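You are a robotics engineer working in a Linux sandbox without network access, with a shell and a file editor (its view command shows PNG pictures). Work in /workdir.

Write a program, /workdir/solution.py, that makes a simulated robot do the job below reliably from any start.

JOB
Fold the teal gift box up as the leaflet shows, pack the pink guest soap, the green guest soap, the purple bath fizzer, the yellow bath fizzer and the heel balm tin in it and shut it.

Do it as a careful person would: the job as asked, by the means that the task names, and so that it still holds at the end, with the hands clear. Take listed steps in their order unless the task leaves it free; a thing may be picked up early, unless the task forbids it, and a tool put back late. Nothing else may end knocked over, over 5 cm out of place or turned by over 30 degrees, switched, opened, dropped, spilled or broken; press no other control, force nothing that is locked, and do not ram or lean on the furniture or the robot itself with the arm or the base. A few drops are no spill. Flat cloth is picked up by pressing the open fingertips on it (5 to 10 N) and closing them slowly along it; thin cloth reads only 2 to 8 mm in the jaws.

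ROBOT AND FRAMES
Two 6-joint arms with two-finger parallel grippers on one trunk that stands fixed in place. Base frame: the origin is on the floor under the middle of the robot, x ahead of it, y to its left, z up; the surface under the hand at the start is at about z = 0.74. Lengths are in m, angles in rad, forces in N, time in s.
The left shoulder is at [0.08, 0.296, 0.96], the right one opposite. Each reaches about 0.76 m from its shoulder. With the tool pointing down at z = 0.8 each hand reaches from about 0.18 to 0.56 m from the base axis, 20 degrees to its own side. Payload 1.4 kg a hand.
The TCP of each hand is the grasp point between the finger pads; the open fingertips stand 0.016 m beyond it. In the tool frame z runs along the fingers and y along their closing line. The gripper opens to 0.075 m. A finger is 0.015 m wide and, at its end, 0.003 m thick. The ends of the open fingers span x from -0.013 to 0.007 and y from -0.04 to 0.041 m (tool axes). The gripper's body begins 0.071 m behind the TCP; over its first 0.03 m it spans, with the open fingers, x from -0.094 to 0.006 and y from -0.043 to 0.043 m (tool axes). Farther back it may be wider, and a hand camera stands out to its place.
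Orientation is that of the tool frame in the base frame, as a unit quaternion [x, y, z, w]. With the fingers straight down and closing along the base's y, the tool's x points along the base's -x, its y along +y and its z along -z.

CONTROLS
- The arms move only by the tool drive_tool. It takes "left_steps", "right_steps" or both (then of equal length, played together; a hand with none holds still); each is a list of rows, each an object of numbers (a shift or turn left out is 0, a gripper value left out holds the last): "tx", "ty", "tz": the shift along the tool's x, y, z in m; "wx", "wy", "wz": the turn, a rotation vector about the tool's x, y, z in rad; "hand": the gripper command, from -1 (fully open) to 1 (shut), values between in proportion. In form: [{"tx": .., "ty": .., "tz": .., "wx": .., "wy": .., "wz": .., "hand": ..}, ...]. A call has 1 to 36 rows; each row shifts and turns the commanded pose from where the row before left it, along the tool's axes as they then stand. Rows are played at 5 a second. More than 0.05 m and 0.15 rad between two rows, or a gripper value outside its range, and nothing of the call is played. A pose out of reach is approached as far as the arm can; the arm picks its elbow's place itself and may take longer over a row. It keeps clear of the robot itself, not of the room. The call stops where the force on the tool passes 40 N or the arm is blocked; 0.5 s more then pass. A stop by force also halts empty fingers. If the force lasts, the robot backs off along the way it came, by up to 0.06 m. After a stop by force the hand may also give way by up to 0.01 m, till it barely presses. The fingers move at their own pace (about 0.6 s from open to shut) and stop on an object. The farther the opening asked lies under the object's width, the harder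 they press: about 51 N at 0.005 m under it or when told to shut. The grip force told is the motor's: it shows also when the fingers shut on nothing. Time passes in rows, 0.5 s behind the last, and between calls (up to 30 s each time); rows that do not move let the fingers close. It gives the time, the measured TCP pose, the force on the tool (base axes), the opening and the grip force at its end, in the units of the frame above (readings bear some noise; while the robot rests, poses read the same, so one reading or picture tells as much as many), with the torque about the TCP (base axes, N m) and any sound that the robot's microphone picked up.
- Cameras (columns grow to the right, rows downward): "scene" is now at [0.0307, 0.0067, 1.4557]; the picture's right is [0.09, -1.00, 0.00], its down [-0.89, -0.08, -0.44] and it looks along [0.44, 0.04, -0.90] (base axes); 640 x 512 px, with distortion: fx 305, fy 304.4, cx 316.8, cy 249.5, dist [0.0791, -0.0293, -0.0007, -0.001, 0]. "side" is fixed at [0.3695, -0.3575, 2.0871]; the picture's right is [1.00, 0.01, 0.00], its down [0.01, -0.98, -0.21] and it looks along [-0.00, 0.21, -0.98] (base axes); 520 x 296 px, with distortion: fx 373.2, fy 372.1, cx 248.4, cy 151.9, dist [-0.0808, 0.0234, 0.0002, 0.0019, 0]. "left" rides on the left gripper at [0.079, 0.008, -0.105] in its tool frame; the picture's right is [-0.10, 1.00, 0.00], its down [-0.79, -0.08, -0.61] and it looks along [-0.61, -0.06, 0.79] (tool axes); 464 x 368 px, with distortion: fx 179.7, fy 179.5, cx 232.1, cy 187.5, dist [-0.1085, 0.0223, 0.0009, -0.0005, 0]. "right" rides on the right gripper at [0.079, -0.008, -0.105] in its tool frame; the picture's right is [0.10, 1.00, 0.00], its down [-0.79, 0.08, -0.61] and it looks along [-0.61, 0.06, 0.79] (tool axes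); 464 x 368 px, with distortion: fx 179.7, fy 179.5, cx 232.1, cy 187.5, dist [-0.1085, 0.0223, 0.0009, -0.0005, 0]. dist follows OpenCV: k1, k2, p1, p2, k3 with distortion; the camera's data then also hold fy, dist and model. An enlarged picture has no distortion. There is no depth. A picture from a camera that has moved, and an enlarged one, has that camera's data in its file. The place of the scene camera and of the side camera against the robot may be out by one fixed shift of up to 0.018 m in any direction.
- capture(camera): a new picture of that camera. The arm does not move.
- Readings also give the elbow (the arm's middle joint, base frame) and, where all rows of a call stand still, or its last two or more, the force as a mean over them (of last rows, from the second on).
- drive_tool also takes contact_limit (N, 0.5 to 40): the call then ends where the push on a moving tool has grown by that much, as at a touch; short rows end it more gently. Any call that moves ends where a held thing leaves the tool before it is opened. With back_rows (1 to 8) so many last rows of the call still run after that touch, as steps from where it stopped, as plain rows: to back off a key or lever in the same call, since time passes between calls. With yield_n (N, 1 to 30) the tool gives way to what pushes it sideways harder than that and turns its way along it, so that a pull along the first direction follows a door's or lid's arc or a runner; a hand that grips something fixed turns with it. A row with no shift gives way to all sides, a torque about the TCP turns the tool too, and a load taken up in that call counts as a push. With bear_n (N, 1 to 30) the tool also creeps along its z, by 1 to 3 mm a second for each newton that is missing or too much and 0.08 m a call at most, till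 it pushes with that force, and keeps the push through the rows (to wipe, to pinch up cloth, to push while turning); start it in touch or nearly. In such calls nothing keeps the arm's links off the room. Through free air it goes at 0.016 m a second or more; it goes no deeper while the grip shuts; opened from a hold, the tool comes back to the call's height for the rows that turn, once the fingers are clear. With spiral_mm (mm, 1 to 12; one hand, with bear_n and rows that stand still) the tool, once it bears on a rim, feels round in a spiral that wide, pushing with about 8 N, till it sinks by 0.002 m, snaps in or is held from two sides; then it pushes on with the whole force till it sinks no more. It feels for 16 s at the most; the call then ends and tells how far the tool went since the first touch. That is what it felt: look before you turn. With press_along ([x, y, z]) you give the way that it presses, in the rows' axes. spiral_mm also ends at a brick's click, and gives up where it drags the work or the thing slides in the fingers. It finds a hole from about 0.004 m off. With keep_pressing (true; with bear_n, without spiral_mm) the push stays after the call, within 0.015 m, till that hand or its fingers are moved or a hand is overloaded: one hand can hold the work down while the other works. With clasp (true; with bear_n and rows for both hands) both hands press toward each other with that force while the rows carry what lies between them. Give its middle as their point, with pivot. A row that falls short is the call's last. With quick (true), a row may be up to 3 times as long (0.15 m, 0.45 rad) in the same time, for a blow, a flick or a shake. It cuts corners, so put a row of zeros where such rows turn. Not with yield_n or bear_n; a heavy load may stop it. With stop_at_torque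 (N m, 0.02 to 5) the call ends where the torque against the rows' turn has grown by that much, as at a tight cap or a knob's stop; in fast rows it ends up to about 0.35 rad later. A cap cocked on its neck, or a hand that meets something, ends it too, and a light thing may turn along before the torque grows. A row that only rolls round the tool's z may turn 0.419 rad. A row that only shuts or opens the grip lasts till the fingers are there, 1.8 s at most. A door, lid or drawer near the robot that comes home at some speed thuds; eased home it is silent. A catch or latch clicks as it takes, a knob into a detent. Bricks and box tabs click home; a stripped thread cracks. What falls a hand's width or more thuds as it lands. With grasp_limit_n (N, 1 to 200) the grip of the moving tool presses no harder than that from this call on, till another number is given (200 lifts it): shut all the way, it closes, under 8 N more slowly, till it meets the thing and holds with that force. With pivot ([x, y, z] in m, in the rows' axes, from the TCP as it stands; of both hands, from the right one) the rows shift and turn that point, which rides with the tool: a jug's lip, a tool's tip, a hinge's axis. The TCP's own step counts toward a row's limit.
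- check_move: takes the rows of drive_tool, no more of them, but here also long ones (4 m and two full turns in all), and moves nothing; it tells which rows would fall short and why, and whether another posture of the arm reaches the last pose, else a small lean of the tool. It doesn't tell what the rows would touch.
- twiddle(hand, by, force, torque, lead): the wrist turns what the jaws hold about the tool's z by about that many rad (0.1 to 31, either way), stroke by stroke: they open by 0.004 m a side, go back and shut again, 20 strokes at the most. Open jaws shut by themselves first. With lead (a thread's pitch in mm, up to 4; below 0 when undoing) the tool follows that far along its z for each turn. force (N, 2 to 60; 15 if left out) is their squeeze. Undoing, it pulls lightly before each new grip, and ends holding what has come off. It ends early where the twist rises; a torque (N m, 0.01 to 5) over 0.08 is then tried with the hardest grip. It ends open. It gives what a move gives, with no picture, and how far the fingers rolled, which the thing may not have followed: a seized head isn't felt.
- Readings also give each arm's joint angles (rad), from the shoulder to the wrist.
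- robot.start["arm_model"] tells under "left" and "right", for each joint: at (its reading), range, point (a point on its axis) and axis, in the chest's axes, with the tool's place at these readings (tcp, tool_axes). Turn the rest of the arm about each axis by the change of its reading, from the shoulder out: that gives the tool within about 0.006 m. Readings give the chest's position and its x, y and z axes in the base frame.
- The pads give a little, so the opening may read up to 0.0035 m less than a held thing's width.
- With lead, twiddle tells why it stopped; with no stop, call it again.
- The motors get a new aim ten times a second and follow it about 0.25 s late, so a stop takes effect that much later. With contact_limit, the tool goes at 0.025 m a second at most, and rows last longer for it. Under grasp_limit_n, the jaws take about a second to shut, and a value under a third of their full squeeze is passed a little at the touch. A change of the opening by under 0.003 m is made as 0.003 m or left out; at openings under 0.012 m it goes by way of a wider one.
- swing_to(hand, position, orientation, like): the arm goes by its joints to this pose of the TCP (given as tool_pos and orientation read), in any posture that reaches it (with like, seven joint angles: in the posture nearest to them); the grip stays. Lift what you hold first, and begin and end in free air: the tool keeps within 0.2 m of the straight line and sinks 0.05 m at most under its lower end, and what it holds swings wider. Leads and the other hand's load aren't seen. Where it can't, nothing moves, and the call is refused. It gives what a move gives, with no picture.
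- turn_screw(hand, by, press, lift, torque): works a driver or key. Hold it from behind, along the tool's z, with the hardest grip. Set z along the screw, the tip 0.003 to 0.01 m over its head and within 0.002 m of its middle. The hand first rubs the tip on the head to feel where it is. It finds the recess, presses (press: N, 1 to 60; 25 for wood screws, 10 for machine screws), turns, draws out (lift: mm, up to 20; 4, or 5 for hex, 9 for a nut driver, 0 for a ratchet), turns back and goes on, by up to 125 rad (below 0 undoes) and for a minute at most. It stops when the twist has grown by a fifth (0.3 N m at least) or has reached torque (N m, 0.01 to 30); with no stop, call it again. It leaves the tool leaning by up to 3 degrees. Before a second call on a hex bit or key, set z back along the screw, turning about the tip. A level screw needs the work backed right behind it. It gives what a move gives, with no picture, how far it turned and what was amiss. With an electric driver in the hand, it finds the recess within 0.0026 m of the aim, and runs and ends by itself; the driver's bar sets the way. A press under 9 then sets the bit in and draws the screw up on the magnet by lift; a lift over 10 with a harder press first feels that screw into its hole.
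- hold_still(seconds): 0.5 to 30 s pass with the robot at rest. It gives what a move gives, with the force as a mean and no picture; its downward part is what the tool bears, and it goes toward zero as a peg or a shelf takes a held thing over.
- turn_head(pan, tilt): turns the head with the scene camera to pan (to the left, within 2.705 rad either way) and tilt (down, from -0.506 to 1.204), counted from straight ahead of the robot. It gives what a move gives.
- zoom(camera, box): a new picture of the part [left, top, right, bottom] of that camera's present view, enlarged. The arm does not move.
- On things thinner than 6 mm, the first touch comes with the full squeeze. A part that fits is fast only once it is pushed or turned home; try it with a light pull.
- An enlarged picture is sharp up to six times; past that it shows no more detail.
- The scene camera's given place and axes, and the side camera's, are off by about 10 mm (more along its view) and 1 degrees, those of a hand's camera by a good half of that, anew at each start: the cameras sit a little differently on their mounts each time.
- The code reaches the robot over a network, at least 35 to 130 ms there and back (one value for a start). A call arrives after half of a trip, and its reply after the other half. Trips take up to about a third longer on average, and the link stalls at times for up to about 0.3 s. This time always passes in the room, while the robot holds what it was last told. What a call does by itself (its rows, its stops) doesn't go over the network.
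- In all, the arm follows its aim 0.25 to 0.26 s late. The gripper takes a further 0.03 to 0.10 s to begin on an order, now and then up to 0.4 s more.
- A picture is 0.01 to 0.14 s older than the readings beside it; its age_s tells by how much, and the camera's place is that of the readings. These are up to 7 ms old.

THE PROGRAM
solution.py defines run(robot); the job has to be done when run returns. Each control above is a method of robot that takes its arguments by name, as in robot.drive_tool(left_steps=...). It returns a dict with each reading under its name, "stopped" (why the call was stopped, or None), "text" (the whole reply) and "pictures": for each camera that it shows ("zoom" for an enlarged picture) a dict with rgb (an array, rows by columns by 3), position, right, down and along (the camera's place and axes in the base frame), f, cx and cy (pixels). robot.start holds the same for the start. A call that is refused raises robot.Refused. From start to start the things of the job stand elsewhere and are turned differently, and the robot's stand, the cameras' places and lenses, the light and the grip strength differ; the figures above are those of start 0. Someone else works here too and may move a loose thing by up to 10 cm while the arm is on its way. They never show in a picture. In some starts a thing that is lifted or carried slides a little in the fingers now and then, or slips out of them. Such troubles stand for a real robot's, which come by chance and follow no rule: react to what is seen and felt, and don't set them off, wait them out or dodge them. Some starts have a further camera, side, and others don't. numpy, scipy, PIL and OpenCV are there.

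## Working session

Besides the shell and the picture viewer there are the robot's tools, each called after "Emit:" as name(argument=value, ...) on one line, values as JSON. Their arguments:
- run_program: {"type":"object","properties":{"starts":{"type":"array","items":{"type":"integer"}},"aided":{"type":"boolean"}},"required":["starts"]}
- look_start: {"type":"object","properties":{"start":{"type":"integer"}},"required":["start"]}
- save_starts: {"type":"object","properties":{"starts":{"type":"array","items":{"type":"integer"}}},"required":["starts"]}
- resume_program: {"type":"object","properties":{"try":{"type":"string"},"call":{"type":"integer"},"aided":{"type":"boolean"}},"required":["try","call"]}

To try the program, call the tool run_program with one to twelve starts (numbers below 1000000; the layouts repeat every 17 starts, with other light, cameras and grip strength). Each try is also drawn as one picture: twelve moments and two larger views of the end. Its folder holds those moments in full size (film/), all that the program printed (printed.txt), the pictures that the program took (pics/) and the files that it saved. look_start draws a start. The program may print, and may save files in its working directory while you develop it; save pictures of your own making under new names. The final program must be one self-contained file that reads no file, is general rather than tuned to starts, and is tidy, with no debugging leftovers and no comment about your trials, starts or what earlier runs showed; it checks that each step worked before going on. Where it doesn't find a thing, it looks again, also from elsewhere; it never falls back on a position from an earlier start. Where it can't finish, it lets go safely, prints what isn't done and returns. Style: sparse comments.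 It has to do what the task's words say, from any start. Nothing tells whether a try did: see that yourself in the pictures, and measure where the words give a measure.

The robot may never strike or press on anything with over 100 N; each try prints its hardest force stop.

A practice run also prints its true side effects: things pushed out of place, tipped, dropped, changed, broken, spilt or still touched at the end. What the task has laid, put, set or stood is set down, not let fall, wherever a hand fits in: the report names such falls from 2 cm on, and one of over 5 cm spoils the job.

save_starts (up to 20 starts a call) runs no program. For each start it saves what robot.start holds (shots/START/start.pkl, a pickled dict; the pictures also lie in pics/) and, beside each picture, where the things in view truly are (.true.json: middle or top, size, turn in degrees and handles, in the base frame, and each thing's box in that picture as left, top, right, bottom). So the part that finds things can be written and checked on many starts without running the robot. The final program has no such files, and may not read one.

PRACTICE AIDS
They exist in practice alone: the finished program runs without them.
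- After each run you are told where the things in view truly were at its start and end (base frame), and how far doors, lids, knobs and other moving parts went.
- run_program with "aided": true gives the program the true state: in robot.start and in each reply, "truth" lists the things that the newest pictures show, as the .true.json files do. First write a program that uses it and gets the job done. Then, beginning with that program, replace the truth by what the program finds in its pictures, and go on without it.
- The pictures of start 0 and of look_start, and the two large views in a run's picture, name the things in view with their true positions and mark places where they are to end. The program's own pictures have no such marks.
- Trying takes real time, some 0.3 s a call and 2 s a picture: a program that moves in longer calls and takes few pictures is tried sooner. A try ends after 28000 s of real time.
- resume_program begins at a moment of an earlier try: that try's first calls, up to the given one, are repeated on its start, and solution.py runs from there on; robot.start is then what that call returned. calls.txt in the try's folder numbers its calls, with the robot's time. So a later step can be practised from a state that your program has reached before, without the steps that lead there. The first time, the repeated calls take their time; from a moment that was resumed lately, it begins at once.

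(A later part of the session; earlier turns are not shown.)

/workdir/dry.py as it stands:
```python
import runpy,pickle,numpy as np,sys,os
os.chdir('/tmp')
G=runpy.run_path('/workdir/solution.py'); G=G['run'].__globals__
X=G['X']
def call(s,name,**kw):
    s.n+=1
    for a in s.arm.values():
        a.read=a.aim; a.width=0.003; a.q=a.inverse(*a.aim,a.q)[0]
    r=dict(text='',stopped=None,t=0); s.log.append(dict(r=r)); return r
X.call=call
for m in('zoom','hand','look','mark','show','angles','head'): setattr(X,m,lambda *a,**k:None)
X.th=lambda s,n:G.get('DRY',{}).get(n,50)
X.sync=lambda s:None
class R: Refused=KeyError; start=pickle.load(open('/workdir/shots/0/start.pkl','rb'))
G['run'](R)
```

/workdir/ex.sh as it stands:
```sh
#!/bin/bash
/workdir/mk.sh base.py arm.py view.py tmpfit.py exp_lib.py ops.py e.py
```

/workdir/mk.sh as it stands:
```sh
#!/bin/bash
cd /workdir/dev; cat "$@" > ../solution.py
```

```bash
cd /workdir && cat dev/ops.py
```

```text
class Crease:
    def __init__(s,x,nm,org,az,L,xaz,h='right',most=52,back=-10):
        s.x,s.nm,s.az,s.L,s.xaz,s.h,s.most,s.back=x,nm,az,L,xaz,h,most,back
        s.o=np.array([*org,1.5]); s.e=np.array([np.cos(D2(az)),np.sin(D2(az)),0]); s.out=[]
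    def dir(s,t): return s.e*np.cos(D2(t))+np.array([0,0,np.sin(D2(t))])
    def at(s,phi,w,grip,N,a,up=0,mid=0,F=0):
        R=tool(s.az,phi,s.xaz); d=w*s.dir(phi)
        return (s.o-a*s.e+[0,0,2.5+2.5*np.sin(D2(max(phi,0)))]+d/2-up*R[:,2],R,grip,[0,0,-N]-F*s.e,-np.sign(R[:,1]@d)*w/2*(1-mid))
    def face(s,t,r,grip,N=0):
        return (s.o+r*s.dir(t),tool(s.az,t-90,s.xaz),grip,[0,0,-N])
    def go(s,way,note=None,**k):
        s.x.go(**{s.h:way},**k)
        if note: s.out.append(f"{note}{s.x.th(s.nm):.0f}/{s.x.arm[s.h].width*1000:.1f}/{s.x.r[s.h+'_grasp_force']:.0f}")
    def lift(s,N=20,a=1,lim=18,extra=0):
        x=s.x; x.sync(); w=s.L+a+5; W=w+extra; at=s.at; top=s.most
        s.go([at(-4,W,W,0,a-extra/2,80),at(-4,W,W,0,a-extra/2,30),at(-4,w,w,0,a,12)],w=0.145,opts=dict(grasp_limit_n=200))
        s.go([at(-4,w,w,0,a)]+[at(-4,w,w,N,a,mid=0.7)]*2,v=5)
        s.go([at(-4,w-7,0,N,a-2,mid=0.7)]*4+[at(-3,w-8,0,N,a-3,mid=0.3,F=4)]*1,opts=dict(grasp_limit_n=lim),note='|')
        s.go([at(p,w-9,0,N,-3,F=4) for p in [*np.linspace(0,18,7),*np.linspace(23,top,6)]+[top]*6],note='>')
        s.go([at(top-22,w-9,None,N,-3),at(top-27,w-9,w,N/2,-3),at(top-30,w-9,w,0,-3,5),at(0,w,w,0,0,15)],w=0.145,note='=')
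    def wedge(s,N=18,a=6,lim=10):
        x=s.x; x.sync(); t0=x.th(s.nm); w=s.L*np.cos(D2(t0))+a+8; at=s.at
        if s.nm=='front': s.most=min(55,88-t0)
        s.go([at(-3,w,w,0,a,12),at(-3,w,w,0,a,4),at(-3,w,w,3,a),at(-3,w,w,4,a)],v=10)
        s.go([at(-3,w-14,0,4,-1)]*8,opts=dict(grasp_limit_n=lim),note='|')
        u=min(x.arm[s.h].width*1000,w); u=u if u>10 else w-16
        s.go([at(-3,u,0,N*0.6,-2)]+[at(p,u,0,N,0) for p in [*np.linspace(5,s.most,9)]+[s.most]*8],note='>')
        s.go([at(s.most-20,u,None,N,0),at(s.most-25,u,w,N/2,0),at(s.most-30,u,w,0,0,5),at(0,u,w,0,0,15)],w=0.145)
    def over(s,gap=12,hold=0,deep=15,tt=135,flat=False):
        x=s.x; x.sync(); t0=x.th(s.nm); R=tool(s.az,s.back,s.xaz); r=s.L-deep
        d=D2(t0-s.back); w=deep*np.cos(d)+3
        P=s.o+r*s.dir(t0)+(w/2-1.5)*s.dir(s.back)
        s.go([(P-R[:,2]*20,R,w+16),(P,R,w+16),(P,R,w+16)],v=10)
        s.go([(P,R,0)]+[s.face(90+s.back,r,0)]*5,v=6,opts=dict(grasp_limit_n=22),note='|f')
        s.go([s.face(t,r,0,np.interp(t,[90,125],[1,9])) for t in np.linspace(90,tt,7)]+[s.face(tt,r,0,9)],w=0.145,note='>')
        R=tool(s.az,tt-90,s.xaz); low=s.dir(tt+90)
        def pry(t,N): return (s.o+r*s.dir(t)+deep*np.sin(D2(t-tt))/2*low,R,0,[0,0,-N])
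        s.go([pry(t,N) for t,N in np.linspace([tt+4,12],[163,21],4)]+[pry(163,21)]*2,note='v')
        if hold: x.call('hold_still',seconds=hold)
        s.go([pry(150,8),pry(tt,3)]+[s.face(t,r,0) for t in np.linspace(127,98,5)]+[s.face(98,r,30)]*3+[s.face(98,r+40,30)],w=0.145,note='=')
    def flatten(s,N=22,hold=4):
        x=s.x; x.sync(); a=s.L+4; at=s.at
        s.go([at(0,75,75,0,25,70),at(0,75,75,0,25,12),at(8,75,75,0,a,8)],w=0.145,opts=dict(grasp_limit_n=200)); settle(x,'right')
        s.go([at(8,75,75,0,a),at(8,75,75,N,a)],v=5)
        x.smooth=True
        for p,w,m in((28,60,0.1),(35,45,0.3),(33,32,0.6),(25,22,0.8),(12,17,0.8),(4,17,0.8)): s.go([at(p,w,w,N,a,mid=m)],v=3,w=0.08,note=',')
        x.call('hold_still',seconds=hold)
        s.go([at(20,30,30,N*0.7,a,mid=0.6),at(25,50,50,N/2,a,mid=0.3),at(15,72,72,0,a)],v=5,note='=')
        x.smooth=False
        s.go([at(15,72,72,0,a,80)])
    def fold(s,hold=4,gap=12,tt=135,**k):
        s.x.look(s.o,0.3)
        for _ in range(3):
            s.lift(**k)
            if s.x.th(s.nm)>8: break
        for _ in range(3):
            s.wedge()
            if s.x.th(s.nm)-s.back>47: break
        s.over(gap,hold,tt=tt)
        print(s.x.n,s.nm,*s.out)
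def ear(x,sx,sy,top=150,hold=5,N=9):
    x.look([sx*90,sy*80,20],0.3)
    spin=sx*sy; r=42 if sx>0 else 32; L=rot([0,sx,0],D2(4))
    def at(e,grip,z=35,N=0,te=None):
        c,s=np.cos(D2(e)),np.sin(D2(e))
        return ([sx*91.5,sy*78.4,1.5]+L@[-sx*r*s,sy*r*c,z],L@tool(0,0,180-spin*90+spin*(e if te is None else te))@rot([0,1,0],D2(-np.interp(z,[40,85],[22,8])*(sx>0))),grip,[0,0,-N])
    x.go(right=[(x.B(x.goal['right'][0])*[1,1,0]+[0,0,85],tool(0,0,180),30),at(0,30,85,te=12)],w=0.145)
    x.go(right=[at(0,30,te=12)]+[at(6,0,te=12)]*4+[at(12,0)]*2,opts=dict(grasp_limit_n=45))
    x.go(right=[at(e,0,35,np.interp(e,[12,30],[2,N])) for e in np.linspace(18,top,18)],w=0.145,tag='ear')
    if hold: x.call('hold_still',seconds=hold)
    x.go(right=[at(e,0,35,np.interp(e,[85,130],[0,N])) for e in np.linspace(top,88,9)]+[at(88,30)]*3+[at(88,30,85)],w=0.145)
def shift(x,P,R,to,yaw,N=8):
    x.go(right=[(np.add(P,[0,0,75]),R,60),(np.add(P,[0,0,8]),R,60)])
    x.go(right=[(P,R,60),(P,R,60,[0,0,-N])],v=5)
    x.bp=np.array([*to,TABLE]); x.bR=rot([0,0,1],D2(yaw))
    x.go(right=[(P,R,60,[0,0,-N])]*2+[(P,R,60,[0,0,-N*k]) for k in(0.75,0.5,0.25,0)],v=8,w=0.04)
    x.go(right=[(np.add(P,[0,0,75]),R,60)],tag='shifted'); x.sync()

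def press(x,h,P,R,N=12,w=60):
    P=np.array([*P,4.0])
    x.go(**{h:[(P+[0,0,80],R,w),(P+[0,0,10],R,w)]},w=0.145)
    x.go(**{h:[(P,R,w),(P,R,w,[0,0,-N])]},v=5)
    x.held=(h,x.W(P),x.bR@R,w)
def unpress(x):
    h,P,R,w=x.held
    x.go(world=True,**{h:[(P,R,w,[0,0,0]),(P+[0,0,0.01],R),(P+[0,0,0.09],R)]})
def yz(t): return np.array([0,np.cos(D2(t)),np.sin(D2(t))])
def front_over(x):
    c=Crease(x,'inner',(-10,137),90,50.7,180,back=-3); c.o[2]=4; x.look(c.o,0.3); r=28
    t0=x.th('inner')+x.th('top'); R=tool(90,-3,180); w=24*np.cos(D2(t0))+3
    P=c.o+[0,2,-2]+(r-6)*c.dir(t0)+(w/2+1)*c.dir(0)
    c.go([(P+[0,0,70],R,w+20),(P+[0,0,12],R,w+20),(P,R,w+20),(P,R,w+20)],v=20,w=0.145)
    c.go([(P,R,0)]+[c.face(87,r-6,0,2)]*7,v=6,opts=dict(grasp_limit_n=20),tag='pinch')
    c.go([c.face(t,r-4,0,6) for t in [*np.linspace(90,138,8)]+[138]*18],w=0.145,tag='over')
    o=c.o.copy()
    def up(f,t,g,N,rr=r-4):
        c.o=o+54*(yz(f)-yz(0)); return c.face(t,rr,g,N)
    c.go([up(f,138,0,2) for f in [*np.linspace(0,32,6)]+[32]*15],tag='up')
    c.go([up(f,t,0,1) for f,t in np.linspace([32,138],[16,95],7)]+[up(16,95,30,0)]*3+[up(16,95,30,0,80)],tag='rel')
def servo(x,h,way,cap=14,gain=0.8,bias=np.zeros(3),**k):
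    a=x.arm[h]
    for P,R,g,F,off in way:
        T=F+bias; T*=min(1,cap/max(np.linalg.norm(T),1e-9)); bias=T-F
        x.go(**{h:[(P,R,g,T,off)]},**k)
        pt=TIP+[0,off/1000,0]; p,Q=a.pose; e=x.W(P)+x.bR@R@[0,off/1000,0]-p-Q@pt
        at,S,O,A=a.forward(a.q); J=np.cross(A,at+S@pt-O).T
        bias=bias+gain*x.bR.T@np.linalg.solve(J*(1/a.STIFFNESS+a.FLEX)@J.T,e)
        print(x.n,'A',x.B(p+Q@pt).round(),'e',(x.bR.T@e*-1000).round(),'F',T.round(1),x.ang())
    return bias
def roll_over(x,X0=-10,pitch=25,r=35,first=True):
    T=lambda lean:rot([1,0,0],-D2(lean))@tool(0,np.interp(lean,[30,55],[pitch,8]),180)
    def Af(f,t,i,lean,w,F=(0,0),n=2.5,r=r,g=None):
        P=np.array([X0,81.6,1.5])+50.8*yz(f)+7*yz(f+t)+r*yz(f+t+i)+n*yz(f+t+i-90)
        return (P+w/2*yz(-lean),T(lean),w if g is None else g,np.array([0,*F],float),-w/2)
    def pin(f,sg,g,F=0,r=26): return (np.array([X0,81.6,1.5])+57.8*yz(f)+r*yz(sg),T(90-sg),g,F*yz(f+90))
    def low(Y,z): return (np.array([X0,Y,z])+14*yz(130),T(50),28)
    def deep(f,sg,g,F=0,r=-1): return (np.array([X0,81.6,1.5])+50.8*yz(f)+r*yz(sg),rot([1,0,0],D2(sg-90))@tool(0,np.interp(sg,[45,60,105],[12,20,38]),180),g,F*yz(f-90))
    if first:
        x.look([0,100,20],0.35)
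        press(x,'right',(0,-45),tool(90,25,180),24,0); x.sync()
        x.go(left=[low(205,70),low(200,12),low(178,7),low(168,10)]+[pin(0,40,0)]*6,w=0.145,opts=dict(grasp_limit_n=35),tag='pinch')
        x.go(left=[pin(f,sg,0,F) for f,sg,F in((5,42,3),(15,48,4),(55,66,4),(55,66,4),(55,66,4),(28,50,0))],v=8,tag='up')
        x.go(left=[pin(26,48,20)]*3+[deep(25,48,20,r=15),deep(25,48,20),deep(25,48,20)]+[deep(25,48,0)]*6,v=10,tag='deep')
        x.go(left=[deep(f,sg,0,F) for f,sg,F in((20,70,4),(14,92,6),(8,112,8),(8,112,8))],v=5,tag='top')
        x.call('hold_still',seconds=3)
        x.go(left=[deep(f,sg,0,F) for f,sg,F in((30,114,2),(60,116,-1),(60,116,-1))],v=8,tag='front')
        x.call('hold_still',seconds=3)
        x.go(left=[deep(42,100,0)]+[deep(42,100,30)]*3+[deep(42,100,30,r=75)],tag='rel')
        x.mark('topped')
    f0=x.th('front')
    def Bf(f,r,lean,w,F=(0,0),n=1.5,g=None): return (np.array([X0,81.6,1.5])+r*yz(f)+n*yz(f-90)-w/2*yz(-lean),T(lean),w if g is None else g,np.array([0,*F],float),0)
    x.go(left=[Bf(70,125,25,75),Bf(f0+10,85,45,75),Bf(f0,62,52,75,n=10),Bf(f0,40,52,75,n=10)],w=0.145,opts=dict(grasp_limit_n=200),tag='under')
    x.smooth=True
    way=[Bf(55,40,50,75,(-2,1)),Bf(72,40,48,75,(-4,1)),Bf(85,39,45,75,(-5,0)),Bf(90,38,43,52,(-5,0)),Bf(90,38,34,44,(-4,-2)),Bf(90,37,20,42,(-3,-5)),Bf(90,35,10,40,(-2,-7),2.5),Bf(90,30,4,36,(0,-8),3),Bf(90,24,3,28,(0,-8),3)]
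    b=servo(x,'left',way,v=6,w=0.08,cap=15)
    x.smooth=False
    x.call('zoom',camera='left',box=[110,90,354,284]); x.mark('half')
    x.go(left=[Af(90,88,70,4,22,(0,-7),1.5,g=0,r=31)]+[Af(90,90,90,0,10,(0,-6),1.5,g=0,r=30)]*6,v=3,opts=dict(grasp_limit_n=20),tag='squeeze')
    x.call('zoom',camera='left',box=[110,90,354,284]); x.mark('sq')
    x.go(left=[Af(90,90,90,0,24,n=8,r=30)]*4,tag='open')
def carry(x,to,yaw,sx=1,h='right',Y=-30):
    x.look([sx*90,0,20],0.3); c=Crease(x,'sideF',(sx*91.5,Y),90-90*sx,51.4,270)
    c.go([c.face(85,90,30),c.face(85,25,30)]+[c.face(85,25,0)]*6,w=0.145,opts=dict(grasp_limit_n=20))
    x.bp=np.array([*to,TABLE]); x.bR=rot([0,0,1],D2(yaw))
    c.go([c.face(85,25,0)]*2+[c.face(85,25,30)]*3+[c.face(85,90,30)],v=12,w=0.06,tag='carried')

def lidpt(b,l,X,s,d):
    e=lambda t:np.array([0,-np.cos(D2(t)),np.sin(D2(t))])
    return np.array([X,-81.6,1.5])+50.9*e(b)+s*e(b+l)+d*e(b+l+90)
def raise_lid(x):
    x.look([0,-80,40],0.5); R=rot([1,0,0],D2(1))@tool(0,35,180); X=-30
    x.go(left=[([X,80,120],R,30),([X,79,70],R,30),([X,78,32],R,30)]+[([X,78,32],R,0)]*6+[([X,78,32],R,0,[0,0,-8])],v=25,w=0.145,opts=dict(grasp_limit_n=45),tag='hold')
    a0=x.th('flap')
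    def pin(b,l,a,g,r=27,F=0): return (flappt(b,l,a,-25,r),tool(90,90-b-l-a,180),g,F*(lidpt(b,l,0,0,1)-lidpt(b,l,0,0,0)))
    x.go(right=[pin(0,0,75,30,100),pin(0,0,a0,30,60),pin(0,0,a0,30)]+[pin(0,0,a0,0)]*6,w=0.145,opts=dict(grasp_limit_n=20),tag='flap')
    x.go(right=[pin(20,5,a0,0,F=1.5),pin(40,8,a0-5,0,F=1.5),pin(62,8,a0-15,0,F=1.5)],v=12,tag='lift')
    x.call('hold_still',seconds=3); x.zoom(x.W([0,-80,80]),0.5)
    x.go(right=[pin(45,3,a0-5,0),pin(27,0,a0,0)]+[pin(27,0,a0,30)]*3+[pin(27,0,a0,30,70)],v=12,tag='free')
def flappt(b,l,a,X,r,n=0):
    return lidpt(b,l,X,153+r*np.cos(D2(a))+n*np.sin(D2(a)),r*np.sin(D2(a))-n*np.cos(D2(a)))
def sweep(x):
    x.look([0,-80,80],0.4); R=tool(90,38,180); b0=22; X=-30
    def tip(b,l,s=132,d=-4,F=0,G=0): return (lidpt(b,l,0,s,d),R,0,lidpt(b,l,0,-G,F)-lidpt(b,l,0,0,0))
    x.go(right=[([-20,-310,150],tool(90,10,180),0),([-10,-320,70],tool(90,30,180),0),tip(b0,0,135,-35)],w=0.145,opts=dict(grasp_limit_n=200))
    x.go(right=[tip(b0+14,2,132,-12,F=0.5),tip(54,4,132,F=1),tip(70,6,132,F=1.5),tip(88,9,130,F=2),tip(90,14,130,F=2.3)],v=10,tag='up')
    x.call('hold_still',seconds=4)
    x.go(right=[tip(70,3,135),tip(45,0,138)],v=15,tag='ease')
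    L=lambda l:rot([1,0,0],-D2(l))@tool(0,35,180); S=tool(-90,60,180)
    x.go(left=[([X,78,32],L(0),22)]*3+[([X,80,70],L(0),22),([-10,120,70],S,0),([-10,100,44],S,0),([-10,85,44],S,0)],w=0.145,tag='stop')
    for b,l,s,F in((70,3,136,1),(88,6,132,1.8),(90,20,126,2.3),(90,35,118,2.3),(90,55,108,2.3)):
        x.go(right=[tip(b,l,s,F=F,G=0.4*F)],v=10,tag=f'{b+l}')
def tuck(x):
    x.look([0,20,70],0.33); a0=60; X=-10
    def L(P,F=(0,0),lean=23,w=49,k=1,off=None):
        R=rot([1,0,0],-D2(lean))@tool(0,20,180)
        return (np.array(P)-k*w/2*R[:,1],R,w,np.array([0,*F],float),k*w/2 if off is None else off)
    def F(l,a,n=2.5,r=28): return flappt(90,l,a,X,r,n)
    def B(Y,z,F=0): return ([0,Y,z],tool(90,38,180),0,[0,F,0])
    x.go(left=[([X,125,55],tool(-90,60,180),0),L([X,135,135],lean=40),L(F(55,a0,20),lean=40),L(F(55,a0,10),lean=40)],w=0.145); settle(x,'left')
    x.go(left=[L(F(56,a0+10),(-0.7,-1.5),40)]*2,v=5,tag='catch')
    x.go(right=[B(-40,120),B(-105,70),B(-100,42),B(-85,42),B(-85,42,0.5)],v=15,tag='behind')
    def anchor():
        x.bp=x.bp+x.bR[:,1]*(x.B(x.arm['right'].tip)[1]+84.5)/1000
    x.go(left=[L(F(60,88),(-2.5,-1),28)]*2,right=[B(-85,42,1.5)]*2,v=5,tag='88'); anchor()
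    x.go(left=[L(F(64,104),(-3.5,-1))]*2,right=[B(-85,42,2.5)]*2,v=5,tag='104'); anchor()
    b=servo(x,'left',[L(F(66,104),(-3.5,-1.5)),L(F(69,104),(-3.5,-1.5))],v=4); anchor()
    x.zoom(x.W([0,40,60]),0.3)
    b=servo(x,'left',[L([X,68,65],(-3.5,-2)),L([X,68,55],(-3.5,-2))],v=4,bias=b)
    x.smooth=True
    x.go(left=[L([X,24,72],(0,-3),12,72,-1)]*2,right=[B(-86,42)]*2,v=4,w=0.05,tag='out')
    x.smooth=False
    x.go(left=[L([X,26,53],(0,-4),12,72,-1)]+[L([X,26,53],(0,-9),12,72,-1)]*3,v=4,tag='shut')
    x.zoom(x.W([0,0,50]),0.3)
    x.call('hold_still',seconds=4); x.angles()
    x.go(left=[L([X,26,60],(0,0),12,72,-1),L([X,40,100],(0,0),12,72,-1),L([X,200,120],(0,0),12,72,-1)],right=[B(-100,44),B(-200,100)],v=10,tag='off')
    x.zoom(x.W([0,0,50]),0.3)
    for _ in range(3): print(x.th('lid'),x.th('flap'),x.th('back')); x.call('hold_still',seconds=10)
def pack(x):
    x.look([0,150,0],0.6)
    for nm,P in(('heel balm tin',(50,-30)),('purple bath fizzer',(0,-30)),('yellow bath fizzer',(-50,-30)),('green guest soap',(36,27)),('pink guest soap',(-36,27))):
        t=x.truth[nm]; c=np.array(t['centre']); w=t['size'][0]*1000; az=t['yaw']+90
        pt=20 if P[0]>10 else 10; R=tool(az,pt,az+180); up=lambda z:[c[0],c[1],0.744+z/1000]
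        x.go(world=True,left=[(up(110),R,w+20),(up(30),R,w+20),(up(12),R,w+20),(up(5),R,w+20)]+[(up(5),R,0)]*7,w=0.145,opts=dict(grasp_limit_n=12),tag='grip')
        x.go(world=True,left=[(up(30),R,0),(up(95),R,0)])
        az=-30*(P[1]<0); R=tool(az,pt+5*(P[1]<0),az+180)
        x.go(left=[([*P,z],R,0) for z in(80,30,18,12,9,8,8)]+[([*P,8],R,w+8)]*3+[([*P,75],R,w+8)],tag='put')
    x.go(left=[([-40,250,120],R,30)]); x.look([0,0,0],0.3)

def settle(x,h,n=2):
    a=x.arm[h]; q0=a.inverse(*a.aim,a.q)[0]; aim=a.aim
    for _ in range(n):
        e=q0-a.inverse(*a.read,a.q)[0]; err=(a.tip-x.goal[h][0])*1000; print('  settle',(e*1000).round(),err.round(1))
        if np.linalg.norm(err)<1.5: return
        p,R=a.forward(q0+e)[:2]; rows=[]
        for to in((p,R),(p,R),(p,R),(p,R),aim):
            d=np.r_[a.aim[1].T@(to[0]-a.aim[0]),rotvec(a.aim[1].T@to[1])]; a.aim=to
            rows.append(dict(zip(('tx','ty','tz','wx','wy','wz'),map(float,d))))
        x.call('drive_tool',**{h+'_steps':rows})
    print('  ->',((a.tip-x.goal[h][0])*1000).round(1))
def nudge(x,sx):
    R=tool(0,0,180+40*(sx>0))
    x.go(right=[([sx*45,-110,90],R,0),([sx*45,-110,35],R,0),([sx*45,-69,35],R,0),([sx*45,-69,35],R,0),([sx*45,-69,35],R,0),([sx*45,-110,35],R,0),([sx*45,-110,90],R,0)],v=15,tag='nudge')

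def resync(x,h):
    a=x.arm[h]; x.call('swing_to',hand=h,position=list(a.aim[0]),orientation=list(Rot.from_matrix(a.aim[1]).as_quat())); x.show(h,'resync')
```

```bash
cd /workdir && cat dev/exp_lib.py && ./ex.sh; python dry.py | grep '!!' | head
```

```text
import re, json, pickle, os, glob, time
np.set_printoptions(suppress=True,linewidth=200,precision=2)
D2=np.radians
SH={'front wall':'front','right side':'sideN','left side':'sideF','right front ear':'earFN','left front ear':'earFF','right back ear':'earBN','left back ear':'earBF','wall top':'top','inner wall':'inner','back wall':'back','lid':'lid','lid flap':'flap','right lid wing':'wingN','left lid wing':'wingF'}
def tool(lean_az,tilt,x_az):
    """deg; fingers lean by tilt toward azimuth lean_az; tool x (camera side) toward x_az before leaning"""
    a=D2(lean_az)
    return rot([-np.sin(a),np.cos(a),0],-D2(tilt))@rot([0,0,1],D2(x_az-180))@DOWN
class X:
    def __init__(s, robot):
        s.robot=robot; s.r=robot.start; s.log=[]; s.n=0; s.truth={}
        s.arm={h:Arm(h,robot.start) for h in HANDS}
        s.goal={h:(a.tip,a.pose[1]) for h,a in s.arm.items()}
        s.scene_fix=np.zeros(6); s.side=robot.start['pictures'].get('side')
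        s.note(s.r,'start',{}); s.sync()
    def note(s,r,name,kw):
        for t in r.get('truth') or []: s.truth[t['name'].replace('teal gift box','').strip()]=t
        s.log.append(dict(name=name,kw=kw,r=r,n=s.n,pose={h:a.pose for h,a in s.arm.items()},aim={h:a.aim for h,a in s.arm.items()}))
    def call(s,name,**kw):
        r=getattr(s.robot,name)(**kw); s.n+=1
        if 'left_tool_pos' in r:
            s.r=r
            for a in s.arm.values(): a.update(r)
        s.note(r,name,kw)
        return r
    def mark(s,name):
        r=s.call('hold_still',seconds=0.5)
        pickle.dump({k:(v if k!='arm' else {h:a.__dict__ for h,a in v.items()}) for k,v in s.__dict__.items() if k not in('robot','log')},open(f'mark_{name}.pkl','wb'))
        print('MARK',name,'call',s.n,'t',r['t'])
    def extra(s,r):
        skip=('t:','left_','right_','chest','head pan','left joints allow','right joints allow')
        return ' | '.join(l for l in r['text'].split('\n') if not l.startswith(skip))
    def W(s,P): return s.bp+s.bR@np.array(P)/1000
    def B(s,p): return s.bR.T@(p-s.bp)*1000
    def show(s,h,tag=''):
        a=s.arm[h]
        I=lambda v:','.join(f'{e:.0f}' for e in v+0.0)
        print(f"#{s.n} {tag} {h[0]} {I(s.B(a.tip))} e={I(s.bR.T@(a.tip-s.goal[h][0])*1000)} F={I(s.bR.T@a.force)} w={a.width*1000:.1f}/{s.r[h+"_grasp_force"]:.0f}",s.ang(),s.extra(s.r)[:170])
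    def rows(s,h,way,v,w):
        a=s.arm[h]; p,R=s.goal[h]; out=[]; q=a.q; bad={}
        f=a.__dict__.get('push',np.zeros(3)); off=a.__dict__.get('off',0)
        for P,Q,*g in way:
            G=a.__dict__.get('grip',75); a.grip=g[0] if g and g[0] is not None else G
            rv=rotvec(R.T@Q); F=s.bR@g[1] if len(g)>1 else np.zeros(3); O=g[2]/1000 if len(g)>2 else 0
            n=max(1,int(np.ceil(max(np.linalg.norm(P-p)/v,np.linalg.norm(rv)/w,np.linalg.norm(F-f)/3)-1e-6)))
            for k in range(1,n+1):
                Rk=R@turn(rv*k/n); pk=p+(P-p)*k/n
                aim,q,miss=a.aim_for(pk-Rk@TIP,Rk,q,f+(F-f)*k/n,TIP+[0,off+(O-off)*k/n,0])
                if miss>bad.get('miss',(1e-3,))[0]: bad['miss']=(round(float(miss),4),np.round(s.B(pk)),q)
                hl=a.hull(a.inverse(*aim,q)[0]); o=s.arm['left' if h=='right' else 'right']
                gp=gap_to_trunk(hl),gap_between(hl,o.hull(o.inverse(*o.aim,o.q)[0]))
                if min(gp)<bad.get('gap',(0.002,))[0]: bad['gap']=(round(float(min(gp)),3),'trunk' if gp[0]<gp[1] else 'arm',np.round(s.B(pk)))
                out.append((aim,g[0] if g and (not s.smooth or g[0] is None) else G+(g[0]-G)*k/n if g else None))
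            p,R,f,off=P,Q,F,O; a.push=F; a.off=O
        s.goal[h]=(p,R)
        for k,b in bad.items(): print('  !!',s.n,k,h,*b)
        return out
    def go(s,v=30,w=0.12,tag=None,opts={},world=False,**ways):
        if not world: ways={h:[(s.W(P),s.bR@Q,*g) for P,Q,*g in way] for h,way in ways.items()}
        else: ways={h:[(np.array(P,float),Q,*g) for P,Q,*g in way] for h,way in ways.items()}
        aims={h:s.rows(h,way,v/1000,w) for h,way in ways.items()}
        n=max(map(len,aims.values())); k=0
        for h in aims: aims[h]+=aims[h][-1:]*(n-len(aims[h]))
        while k<n:
            rows={h:[] for h in aims}; idx=[]
            while k<n and len(idx)<36:
                d={h:np.r_[s.arm[h].aim[1].T@(aims[h][k][0][0]-s.arm[h].aim[0]),rotvec(s.arm[h].aim[1].T@aims[h][k][0][1])] for h in aims}
                part=min(1,1/max(1e-9,*(max(np.linalg.norm(e[:3])/0.048,np.linalg.norm(e[3:])/0.148) for e in d.values())))
                for h,e in d.items():
                    a=s.arm[h]; e=e*part; row=dict(zip(('tx','ty','tz','wx','wy','wz'),map(float,e)))
                    if aims[h][k][1] is not None: row['hand']=float(np.clip(1-2*aims[h][k][1]/75,-1,1))
                    rows[h].append(row); a.aim=a.aim[0]+a.aim[1]@e[:3],a.aim[1]@turn(e[3:])
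                k+=part==1; idx.append(k)
            r=s.call('drive_tool',**{h+'_steps':rows[h] for h in rows},**opts)
            if r['stopped']:
                for h in HANDS:
                    if h not in aims: aims[h]=[(s.arm[h].aim,None)]*n
                    s.arm[h].aim=s.arm[h].read
                if 'left the tool' in r['stopped']:
                    k=idx[int(re.search(r'in row (\d+)',r['text'])[1])-1]; print('  (left tool)',k,n); continue
            if r['stopped'] or 'hand out of reach' in r['text']:
                for h in rows:
                    s.show(h,tag); a=s.arm[h]; a.aim=a.read; a.push=np.zeros(3); s.goal[h]=(a.tip,a.pose[1])
                if s.strict: raise SystemExit
                return r
        for h in aims:
            if tag is not None or s.extra(r): s.show(h,tag)
        return r
    strict=True; smooth=False
    def sync(s):
        b=s.truth['']; s.bp=np.array([*b['centre'][:2],TABLE]); s.bR=rot([0,0,1],D2(b['yaw']-180))
    def th(s,n): return s.truth[{v:k for k,v in SH.items()}[n]]['now']
    def zoom(s,P,size=0.3,cam='scene'):
        v=View(s.cam if cam=='scene' else s.side)
        if cam=='scene': v.shift(s.scene_fix)
        u,w=v.project(P)[0][0]; half=size/2*v.f/((P-v.p)@v.R[:,2])
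        H,W=v.rgb.shape[:2]; hv=half*H/W
        u=np.clip(u,half,W-half); w=np.clip(w,hv,H-hv)
        r=s.call('zoom',camera=cam,box=[int(u-half),int(w-hv),int(u+half),int(w+hv)])
        v=View(r['pictures']['zoom'])
        if cam=='scene': v.shift(s.scene_fix)
        s.log[-1]['fix']=v.moved
        return v
    def hand(s,h):
        v=View(s.call('capture',camera=h)['pictures'][h]); s.arm[h].place_camera(v); s.log[-1]['fix']=v.moved; return v
    def head(s,pan,tilt):
        s.call('turn_head',pan=pan,tilt=tilt)
        s.cam=s.call('capture',camera='scene')['pictures']['scene']
    def angles(s): print('      ',s.ang())
    def ang(s):
        r=s.log[-1]['r']
        T={t['name'].replace('teal gift box','').strip():t for t in r.get('truth') or []}
        b=T.get('')
        return (f"[{b['centre'][0]*1000:.0f} {b['centre'][1]*1000:.0f} {b['yaw']%360-180:.0f} t{b['tilt']}] " if b else '')+s.changed(T)
    def changed(s,T):
        old=s.__dict__.setdefault('told',{}); new={SH[k]:t['now'] for k,t in sorted(T.items()) if 'now' in t and abs(t['now']-old.get(SH[k],0))>1.5}
        old.update(new); return ' '.join(f'{k}={v:.0f}' for k,v in new.items())
    def look(s,P=(0,0,20),size=0.4):
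        s.sync(); v=s.zoom(s.W(P),size); s.sync(); s.angles(); return v
    def calibrate(x):
        x.go(world=True,left=[([0.3,0.35,0.95],DOWN)],right=[([0.3,-0.58,0.93],tool(0,0,135))],tag=None)
        x.head(-0.3,1.05)
        P,N=outline(); P=P@x.bR.T+x.bp+[0,0,0.003]; N=N@x.bR.T
        x.scene_fix=flatfit(x.zoom(x.W([0,-60,0]),0.7),P,N,(40,25,12,6,3,3))[0]
        poses=dict(right=[([0,-100,120],tool(0,0,200),75),([-60,-200,70],tool(0,25,250),0),([80,-200,70],tool(0,0,110),0),([90,-20,70],tool(90,20,200),0),([-80,0,60],tool(0,30,270),0),([0,90,70],tool(90,30,270),0),([40,0,70],tool(180,10,150),0)],
                   left=[([0,100,100],tool(-45,10,135),75),([-80,90,70],tool(0,25,90),0),([60,90,70],tool(-90,30,180),0),([0,0,70],tool(-60,35,200),0),([-30,20,70],tool(-50,30,60),0),([0,170,70],tool(0,0,200),0)])
        for h in ('right','left'):
            a=x.arm[h]
            for k,ps in enumerate(poses[h]):
                x.go(**{h:[ps,ps]},tag=None)
                if k==0:
                    v=View(x.call('zoom',camera=h,box=[140,115,324,235])['pictures']['zoom'])
                    t=fingertips(v); a.learn_seat(v,t); print(t.ravel(),a.error[-6:])
                v=x.hand(h); pre=v.moved.copy()
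                y,cov,n,res=flatfit(v,P,N)
                a.learn(a.camera_basis(v),y,cov+np.diag([0.0007**2]*3+[0.003**2]*3))
                print(h,n,round(res,2),(y-pre)[:3]*1000,np.degrees(y-pre)[3:])
            if h=='right': x.go(right=[([-30,-250,150],tool(0,0,180))],tag=None)
        x.mark('cal')
def run(robot):
    if RESUME:
        x=X.__new__(X); x.__dict__.update(pickle.load(open('/workdir/runs/'+RESUME,'rb'))); x.robot=robot; x.log=[]
        for h in HANDS:
            a=Arm.__new__(Arm); a.__dict__.update(x.arm[h]); x.arm[h]=a
    else: x=X(robot)
    try: main(x)
    except SystemExit: print('ABORT')
    finally: pickle.dump(x.log,open('log.pkl','wb'))
```

```bash
cd /workdir && cat dev/base.py dev/arm.py dev/view.py dev/box.py dev/tmpfit.py dry.py
```

```text
import numpy as np
import cv2
from scipy.ndimage import map_coordinates
from scipy.spatial.transform import Rotation as Rot

HANDS = ('left', 'right')
TABLE = 0.74
TIP = np.array([0.001, 0.0, 0.016])
DOWN = np.diag([-1.0, 1.0, -1.0])


def unit(v):
    v = np.asarray(v, float)
    return v / np.linalg.norm(v)


def rot(axis, angle):
    return cv2.Rodrigues(unit(axis) * float(angle))[0]


def turn(vector):
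    return cv2.Rodrigues(np.array(vector, float))[0]


def rotvec(R):
    return Rot.from_matrix(R).as_rotvec()


class Chain:
    """Kinematics of one arm."""

    def __init__(self, model, chest):
        keep = [i for i, a in enumerate(model['axis']) if np.linalg.norm(a) > 0.5]
        self.keep = keep
        self.at = np.array(model['at'])[keep]
        self.lo, self.hi = np.array(model['range'])[keep].T
        self.points = np.array(model['point'])[keep] + chest
        self.axes = np.array([unit(model['axis'][i]) for i in keep])
        self.tcp = np.array(model['tcp']) + chest
        u, _, vt = np.linalg.svd(np.array(model['tool_axes']).T)
        self.R = u @ vt

    def forward(self, q):
        R, t = np.eye(3), np.zeros(3)
        points, axes = np.empty((6, 3)), np.empty((6, 3))
        for i in range(6):
            points[i], axes[i] = R @ self.points[i] + t, R @ self.axes[i]
            Q = cv2.Rodrigues(axes[i] * (q[i] - self.at[i]))[0]
            R, t = Q @ R, Q @ (t - points[i]) + points[i]
        return R @ self.tcp + t, R @ self.R, points, axes

    def inverse(self, p, R, q):
        q = np.array(q, float)
        for _ in range(40):
            pq, Rq, points, axes = self.forward(q)
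            e = np.r_[p - pq, 0.2 * cv2.Rodrigues(R @ Rq.T)[0].ravel()]
            miss = np.linalg.norm(e)
            if miss < 1e-4:
                break
            J = np.vstack([np.cross(axes, pq - points).T, 0.2 * axes.T])
            dq = np.linalg.solve(J.T @ J + 1e-4 * np.eye(6), J.T @ e)
            q = np.clip(q + dq * min(1, 0.4 / np.abs(dq).max()), self.lo, self.hi)
        return q, miss


HULL = np.array([[2, -1, 11, 6], [19, -1, -11, 18], [-14, 0, -36, 15], [-23, 0, -56, 17], [-90, -5, -45, 16],
                 [-15, 40, -74, 18], [-8, -36, -72, 15], [-60, 33, -83, 19], [-83, -30, -80, 22],
                 [-43, -10, -130, 31], [-46, -2, -169, 42], [87, 7, -117, 23], [40, 1, -103, 10],
                 [69, 1, 77, 43], [51, 1, 36, 37], [2, 2, 5, 58], [59, 0, -1, 36], [118, -1, -3, 35]]) / 1000
HULL_LINK = np.array([0] * 13 + [1] * 3 + [2] * 2)


def gap_to_trunk(balls):
    reach = np.hypot(np.maximum(balls[:, 0] - 0.1475, 0), np.maximum(balls[:, 2] - 0.848, 0))
    return (reach - HULL[:, 3]).min() - 0.014


def gap_between(a, b):
    return (np.linalg.norm(a[:, None] - b, axis=2) - HULL[:, 3:] - HULL[:, 3]).min() + 0.019


class Arm(Chain):
    """One arm, with a model of how far its hand truly is from where it is read.

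    The error is linear in joint offsets, a shift and lean of the arm's foot, sag under its own
    weight, link lengths, and the seat of the hand camera."""

    MASSES = np.array([1.47, 0.98, 0.47, 0.40, 0.65])
    STIFFNESS = np.array([80.0, 80.0, 80.0, 10.0, 10.0, 10.0])
    FLEX = np.array([0.0025, 0.0011, 0.0014, 0.005, 0.006, 0.003])
    OWN = 17
    strain = np.zeros(6)

    def __init__(self, name, start):
        super().__init__(start['arm_model'][name], np.array(start['chest position']))
        self.name = name
        self.shoulder = self.points[0].copy()
        self.info = np.eye(self.OWN + 6)
        self.sum = np.zeros(self.OWN + 6)
        self.sum[11:15] = 1.0
        self.error = self.sum.copy()
        self.update(start)
        self.aim = self.read

    def update(self, reply):
        h = self.name
        self.read = (np.array(reply[h + '_tool_pos']), Rot.from_quat(reply[h + '_orientation']).as_matrix())
        self.q = np.array(reply[h + '_joint angles'])[self.keep]
        self.force = np.array(reply.get(h + '_mean force', reply[h + '_contact_force']))
        self.width = reply[h + '_grip_width']

    def basis(self, q):
        p, R, P, A = self.forward(q)
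        centres = np.array([(P[1] + P[2]) / 2, (P[2] + P[3]) / 2, P[4], P[5], p + R @ [-0.04, 0, -0.08]])
        weights = np.outer(self.MASSES, [0, 0, -9.81])
        load = [np.cross(centres[j - 1:] - P[j], weights[j - 1:]).sum(0) @ A[j] for j in range(1, 5)]
        J = np.vstack([np.cross(A, p - P).T, A.T])
        E = np.eye(3)
        return np.c_[0.03 * J,
                     0.015 * np.vstack([E, 0 * E]),
                     0.02 * np.vstack([np.cross(E, p - P[0]).T, E])[:, :2],
                     J[:, 1:5] * load * [0.0008, 0.001, 0.003, 0.003],
                     0.004 * np.vstack([np.c_[P[2] - P[1], P[3] - P[2]], np.zeros((3, 2))])]

    def offset(self, q):
        d = self.basis(q) @ self.error[:self.OWN]
        return d[:3], turn(d[3:])

    @property
    def pose(self):
        """Where the TCP truly is."""
        d, D = self.offset(self.q)
        (at, Q), (to, S) = self.forward(self.q)[:2], self.forward(self.q - self.strain)[:2]
        return self.read[0] + d + to - at, S @ Q.T @ D @ self.read[1]

    @property
    def tip(self):
        p, R = self.pose
        return p + R @ TIP

    def aim_for(self, p, R, q, push=None, point=TIP):
        """The command that truly brings the TCP to this pose and makes the tip push with this force,
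        the joint angles there and the shortfall."""
        for _ in range(2):
            d, D = self.offset(q)
            aim = p - d, D.T @ R
            q, miss = self.inverse(*aim, q)
        self.strain = np.zeros(6)
        if push is not None and np.any(push):
            at, Q, P, A = self.forward(q)
            torque = np.cross(A, at + Q @ point - P) @ push
            self.strain = torque * self.FLEX
            to, S = self.forward(q + torque / self.STIFFNESS + self.strain)[:2]
            aim = aim[0] + to - at, S @ Q.T @ aim[1]
        return aim, q, miss

    def hull(self, q):
        """Centres of the balls (HULL) that stand for the hand, the wrist and the forearm."""
        p, R, P, A = self.forward(q)
        out = np.sign(A[4] @ (P[4] - P[3])) * A[4]
        down = np.cross(out, A[3])
        back = unit(P[2] - P[3])
        origins = np.array([p, P[3], P[3]])
        frames = np.array([R * [1, 1 if self.name == 'left' else -1, 1],
                           np.c_[out, A[3], down * np.sign(down @ (P[4] - P[3]))],
                           np.c_[back, A[3], np.cross(back, A[3])]])
        return origins[HULL_LINK] + np.einsum('kij,kj->ki', frames[HULL_LINK], HULL[:, :3])

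    def camera_basis(self, view):
        p, R = self.read
        B = self.basis(self.q)
        B[:3] += np.cross(B[3:].T, view.given[0] - p).T
        return np.c_[B, np.block([[0.005 * R, 0 * R], [0 * R, 0.011 * R]])]

    def place_camera(self, view):
        view.shift(self.camera_basis(view) @ self.error)

    def learn(self, A, y, cov):
        W = np.linalg.inv(cov)
        self.info += A.T @ W @ A
        self.sum += A.T @ W @ y
        self.error = np.linalg.solve(self.info, self.sum)

    def learn_seat(self, view, pixels):
        """Takes in where the hand camera sees the tips of its own open fingers."""
        p, R = self.read
        corners = p + np.array([[0.0062, s * (self.width / 2 + 0.0013), 0.0157] for s in (-1, 1)]) @ R.T
        seat = self.camera_basis(view)
        seat[:, :self.OWN] = 0

        def seen(e):
            view.shift(seat @ e)
            return view.project(corners)[0].ravel()

        e = np.zeros(len(self.error))
        for _ in range(3):
            A = np.array([(seen(e + 0.01 * d) - seen(e)) / 0.01 for d in np.eye(len(e))]).T
            y = pixels.ravel() - seen(e) + A @ e
            e = np.linalg.solve(A.T @ A + 0.2 * np.eye(len(e)), A.T @ y)
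        self.learn(A, y, np.eye(4) * (view.f / 900) ** 2)


class View:
    """A picture and the camera that took it."""

    def __init__(self, picture):
        self.rgb = np.asarray(picture['rgb']).astype(np.float32)
        self.f, self.cx, self.cy = picture['f'], picture['cx'], picture['cy']
        self.fy = picture.get('fy', self.f)
        self.dist = np.array(picture.get('dist', np.zeros(5)), float)
        u, _, vt = np.linalg.svd(np.c_[picture['right'], picture['down'], picture['along']])
        self.given = np.array(picture['position'], float), u @ vt
        self.shift(np.zeros(6))

    def shift(self, d):
        self.moved = np.array(d)
        self.p, self.R = self.given[0] + d[:3], turn(d[3:]) @ self.given[1]

    def project(self, P):
        d = (np.atleast_2d(P) - self.p) @ self.R
        z = np.maximum(d[:, 2], 1e-3)
        x, y = d[:, 0] / z, d[:, 1] / z
        r2 = x * x + y * y
        k1, k2, p1, p2, _ = self.dist
        k = 1 + k1 * r2 + k2 * r2 * r2
        u = self.cx + self.f * (x * k + 2 * p1 * x * y + p2 * (r2 + 2 * x * x))
        v = self.cy + self.fy * (y * k + p1 * (r2 + 2 * y * y) + 2 * p2 * x * y)
        h, w = self.rgb.shape[:2]
        return np.c_[u, v], (d[:, 2] > 0.02) & (r2 < 4) & (u > 2) & (v > 2) & (u < w - 3) & (v < h - 3)

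    def on_plane(self, pixels, z):
        K = np.array([[self.f, 0, self.cx], [0, self.fy, self.cy], [0, 0, 1]])
        n = cv2.undistortPoints(np.array(pixels, float).reshape(-1, 1, 2), K, self.dist).reshape(-1, 2)
        rays = np.c_[n, np.ones(len(n))] @ self.R.T
        return self.p + rays * ((z - self.p[2]) / rays[:, 2])[:, None]


def sample(image, uv):
    return map_coordinates(image, [uv[..., 1], uv[..., 0]], order=1, cval=0)


def fingertips(view):
    """Pixels of the two open fingertips in an enlarged hand picture, or None."""
    light = cv2.GaussianBlur(view.rgb.max(2), (0, 0), 1.0)
    h, w = light.shape
    dark = np.percentile(light, 8)
    rough = light < dark + 0.35 * (np.median(light[:h // 4]) - dark)
    rough = cv2.morphologyEx(rough.astype(np.uint8), cv2.MORPH_OPEN, np.ones((5, 5), np.uint8))
    tips = []
    for left in (0, w // 2):
        n, labels, stats, _ = cv2.connectedComponentsWithStats(rough[:, left:left + w // 2])
        if n < 2:
            return None
        rows, cols = np.nonzero(labels == 1 + stats[1:, cv2.CC_STAT_AREA].argmax())
        top = rows.min()
        if not 12 < top < h - 20:
            return None
        u = cols[rows < top + 3].mean() + left
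        v = np.arange(top - 10, top + 8, 0.25)
        line = sample(light, np.c_[np.full(len(v), u), v])
        tips.append([u, v[np.argmax(line < (line[:12].mean() + line[-12:].mean()) / 2)]])
    return np.array(tips)


def both(half):
    return half + [(-x, y) for x, y in half[::-1]]


def blank():
    """The panels as they lie flat, in mm: name -> (parent, point of the crease, way across it, outline)."""
    panels = {
        'base': (None, None, None, both([(91.5, -81.6), (91.5, 81.6)])),
        'front': ('base', (0, 81.6), (0, 1), both([(93, 81.6), (93, 132.4)])),
        'top': ('front', (0, 132.4), (0, 1), both([(89, 132.4), (89, 139.4)])),
        'inner': ('top', (0, 139.4), (0, 1),
                  both([(89, 139.4), (86, 190.1), (68, 190.1), (66, 193.1), (33, 193.1), (31, 190.1)])),
        'back': ('base', (0, -81.6), (0, -1), both([(93, -81.6), (93, -132.5)])),
        'lid': ('back', (0, -132.5), (0, -1), both([(87.3, -132.5), (87.3, -285.5)])),
        'flap': ('lid', (0, -285.5), (0, -1), both([(83, -285.5), (70.7, -331)]))}
    for s, end in ((1, 'far'), (-1, 'near')):
        def flip(points, t=1):
            return [(s * x, t * y) for x, y in points]
        panels[end + ' side'] = 'base', (s * 91.5, 0), (s, 0), flip([(91.5, 80), (142.9, 80), (142.9, -80), (91.5, -80)])
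        panels[end + ' wing'] = 'lid', (s * 87.3, -225), (s, 0), flip(
            [(87.3, -139.5), (104, -147.5), (117, -163), (130.2, -188), (130.2, -265), (87.3, -281)])
        for t, place in ((1, ' front ear'), (-1, ' back ear')):
            panels[end + place] = end + ' side', (s * 117, t * 78.4), (0, t), flip(
                [(93.8, 78.4), (93.8, 138.9), (130.8, 138.9), (141, 119), (141, 78.4)], t)
    return panels


PANELS = blank()


def fold(angles):
    """Where each panel is in the box's frame at these crease angles (degrees): name -> (turn, shift)."""
    frames = {'base': (np.eye(3), np.array([0, 0, 1.5]))}
    for name, (parent, point, way, _) in PANELS.items():
        if parent:
            R, t = frames[parent]
            Q, o = rot([way[1], -way[0], 0], np.radians(angles.get(name, 0))), np.array([*point, 0])
            frames[name] = R @ Q, t + R @ (o - Q @ o)
    return frames
from scipy.optimize import least_squares
HALF=np.array([(0,190.1),(31,190.1),(33,193.1),(66,193.1),(68,190.1),(86,190.1),(89,139.4),(93.8,138.9),(130.8,138.9),(141,119),(141,80),(142.9,80),(142.9,-80),(141,-80),(141,-119),(130.8,-138.8),(93.8,-138.8),(88,-139.8),(104,-147.5),(117,-163),(130.2,-188),(130.2,-265),(88,-281),(88,-288),(82.4,-288),(70.7,-331),(0,-331)])/1000
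def outline(step=0.004):
    P,N=[],[]
    for a,b in zip(HALF[:-1],HALF[1:]):
        L=np.linalg.norm(b-a)
        if L<0.01: continue
        for t in np.linspace(0.003/L,1-0.003/L,int((L-0.004)/step)+1):
            for s in(1,-1):
                p=a+(b-a)*t; d=(b-a)/L
                P.append([s*p[0],p[1],0]); N.append([-s*d[1],d[0],0])
    return np.array(P),np.array(N)
def flatfit(v,P,N,ranges=(25,18,12,8,5,3,3)):
    im=v.rgb; T=im[...,2]-im[...,0]; Tn=T/(im[...,2]+im[...,0]+10); x=v.moved.copy(); x0=x.copy()
    for rg in ranges:
        v.shift(x); uv,ok=v.project(P); tg=np.cross(N,[0,0,1])
        t=v.project(P+1e-4*tg)[0]-uv; n=np.c_[t[:,1],-t[:,0]]; n/=np.linalg.norm(n,axis=1)[:,None]+1e-12
        n*=np.sign(((v.project(P+1e-3*N)[0]-uv)*n).sum(1))[:,None]
        s=np.arange(-rg-3,rg+3.01,0.5); U=uv[:,None]+s[None,:,None]*n[:,None]
        pr=sample(T,U); pn=sample(Tn,U)
        g=(pr[:,4:-8]-pr[:,8:-4]); good=(pn[:,:-12]>0.12)&(pn[:,12:]<-0.08)
        gg=g*good; k=np.clip(gg.argmax(1),1,g.shape[1]-2); i=np.arange(len(k)); ok&=gg[i,k]>15
        a,b,d=g[i,k-1],g[i,k],g[i,k+1]
        obs=uv+(s[k+6]+0.5*np.clip(0.5*(a-d)/np.minimum(a-2*b+d,-1e-6),-1,1))[:,None]*n
        def f(x):
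            v.shift(x); return np.r_[((v.project(P[ok])[0]-obs[ok])*n[ok]).sum(1),(x-x0)[:3]/0.01*rg/6,(x-x0)[3:]/0.1*rg/6]
        r=least_squares(f,x,loss='cauchy',f_scale=max(0.4,rg/6),x_scale=0.01); x=r.x
    v.shift(x)
    return x,np.linalg.inv(r.jac.T@r.jac)*0.7**2,ok.sum(),np.median(abs(r.fun))
import runpy,pickle,numpy as np,sys,os
os.chdir('/tmp')
G=runpy.run_path('/workdir/solution.py'); G=G['run'].__globals__
X=G['X']
def call(s,name,**kw):
    s.n+=1
    for a in s.arm.values():
        a.read=a.aim; a.width=0.003; a.q=a.inverse(*a.aim,a.q)[0]
    r=dict(text='',stopped=None,t=0); s.log.append(dict(r=r)); return r
X.call=call
for m in('zoom','hand','look','mark','show','angles','head'): setattr(X,m,lambda *a,**k:None)
X.th=lambda s,n:G.get('DRY',{}).get(n,50)
X.sync=lambda s:None
class R: Refused=KeyError; start=pickle.load(open('/workdir/shots/0/start.pkl','rb'))
G['run'](R)
```

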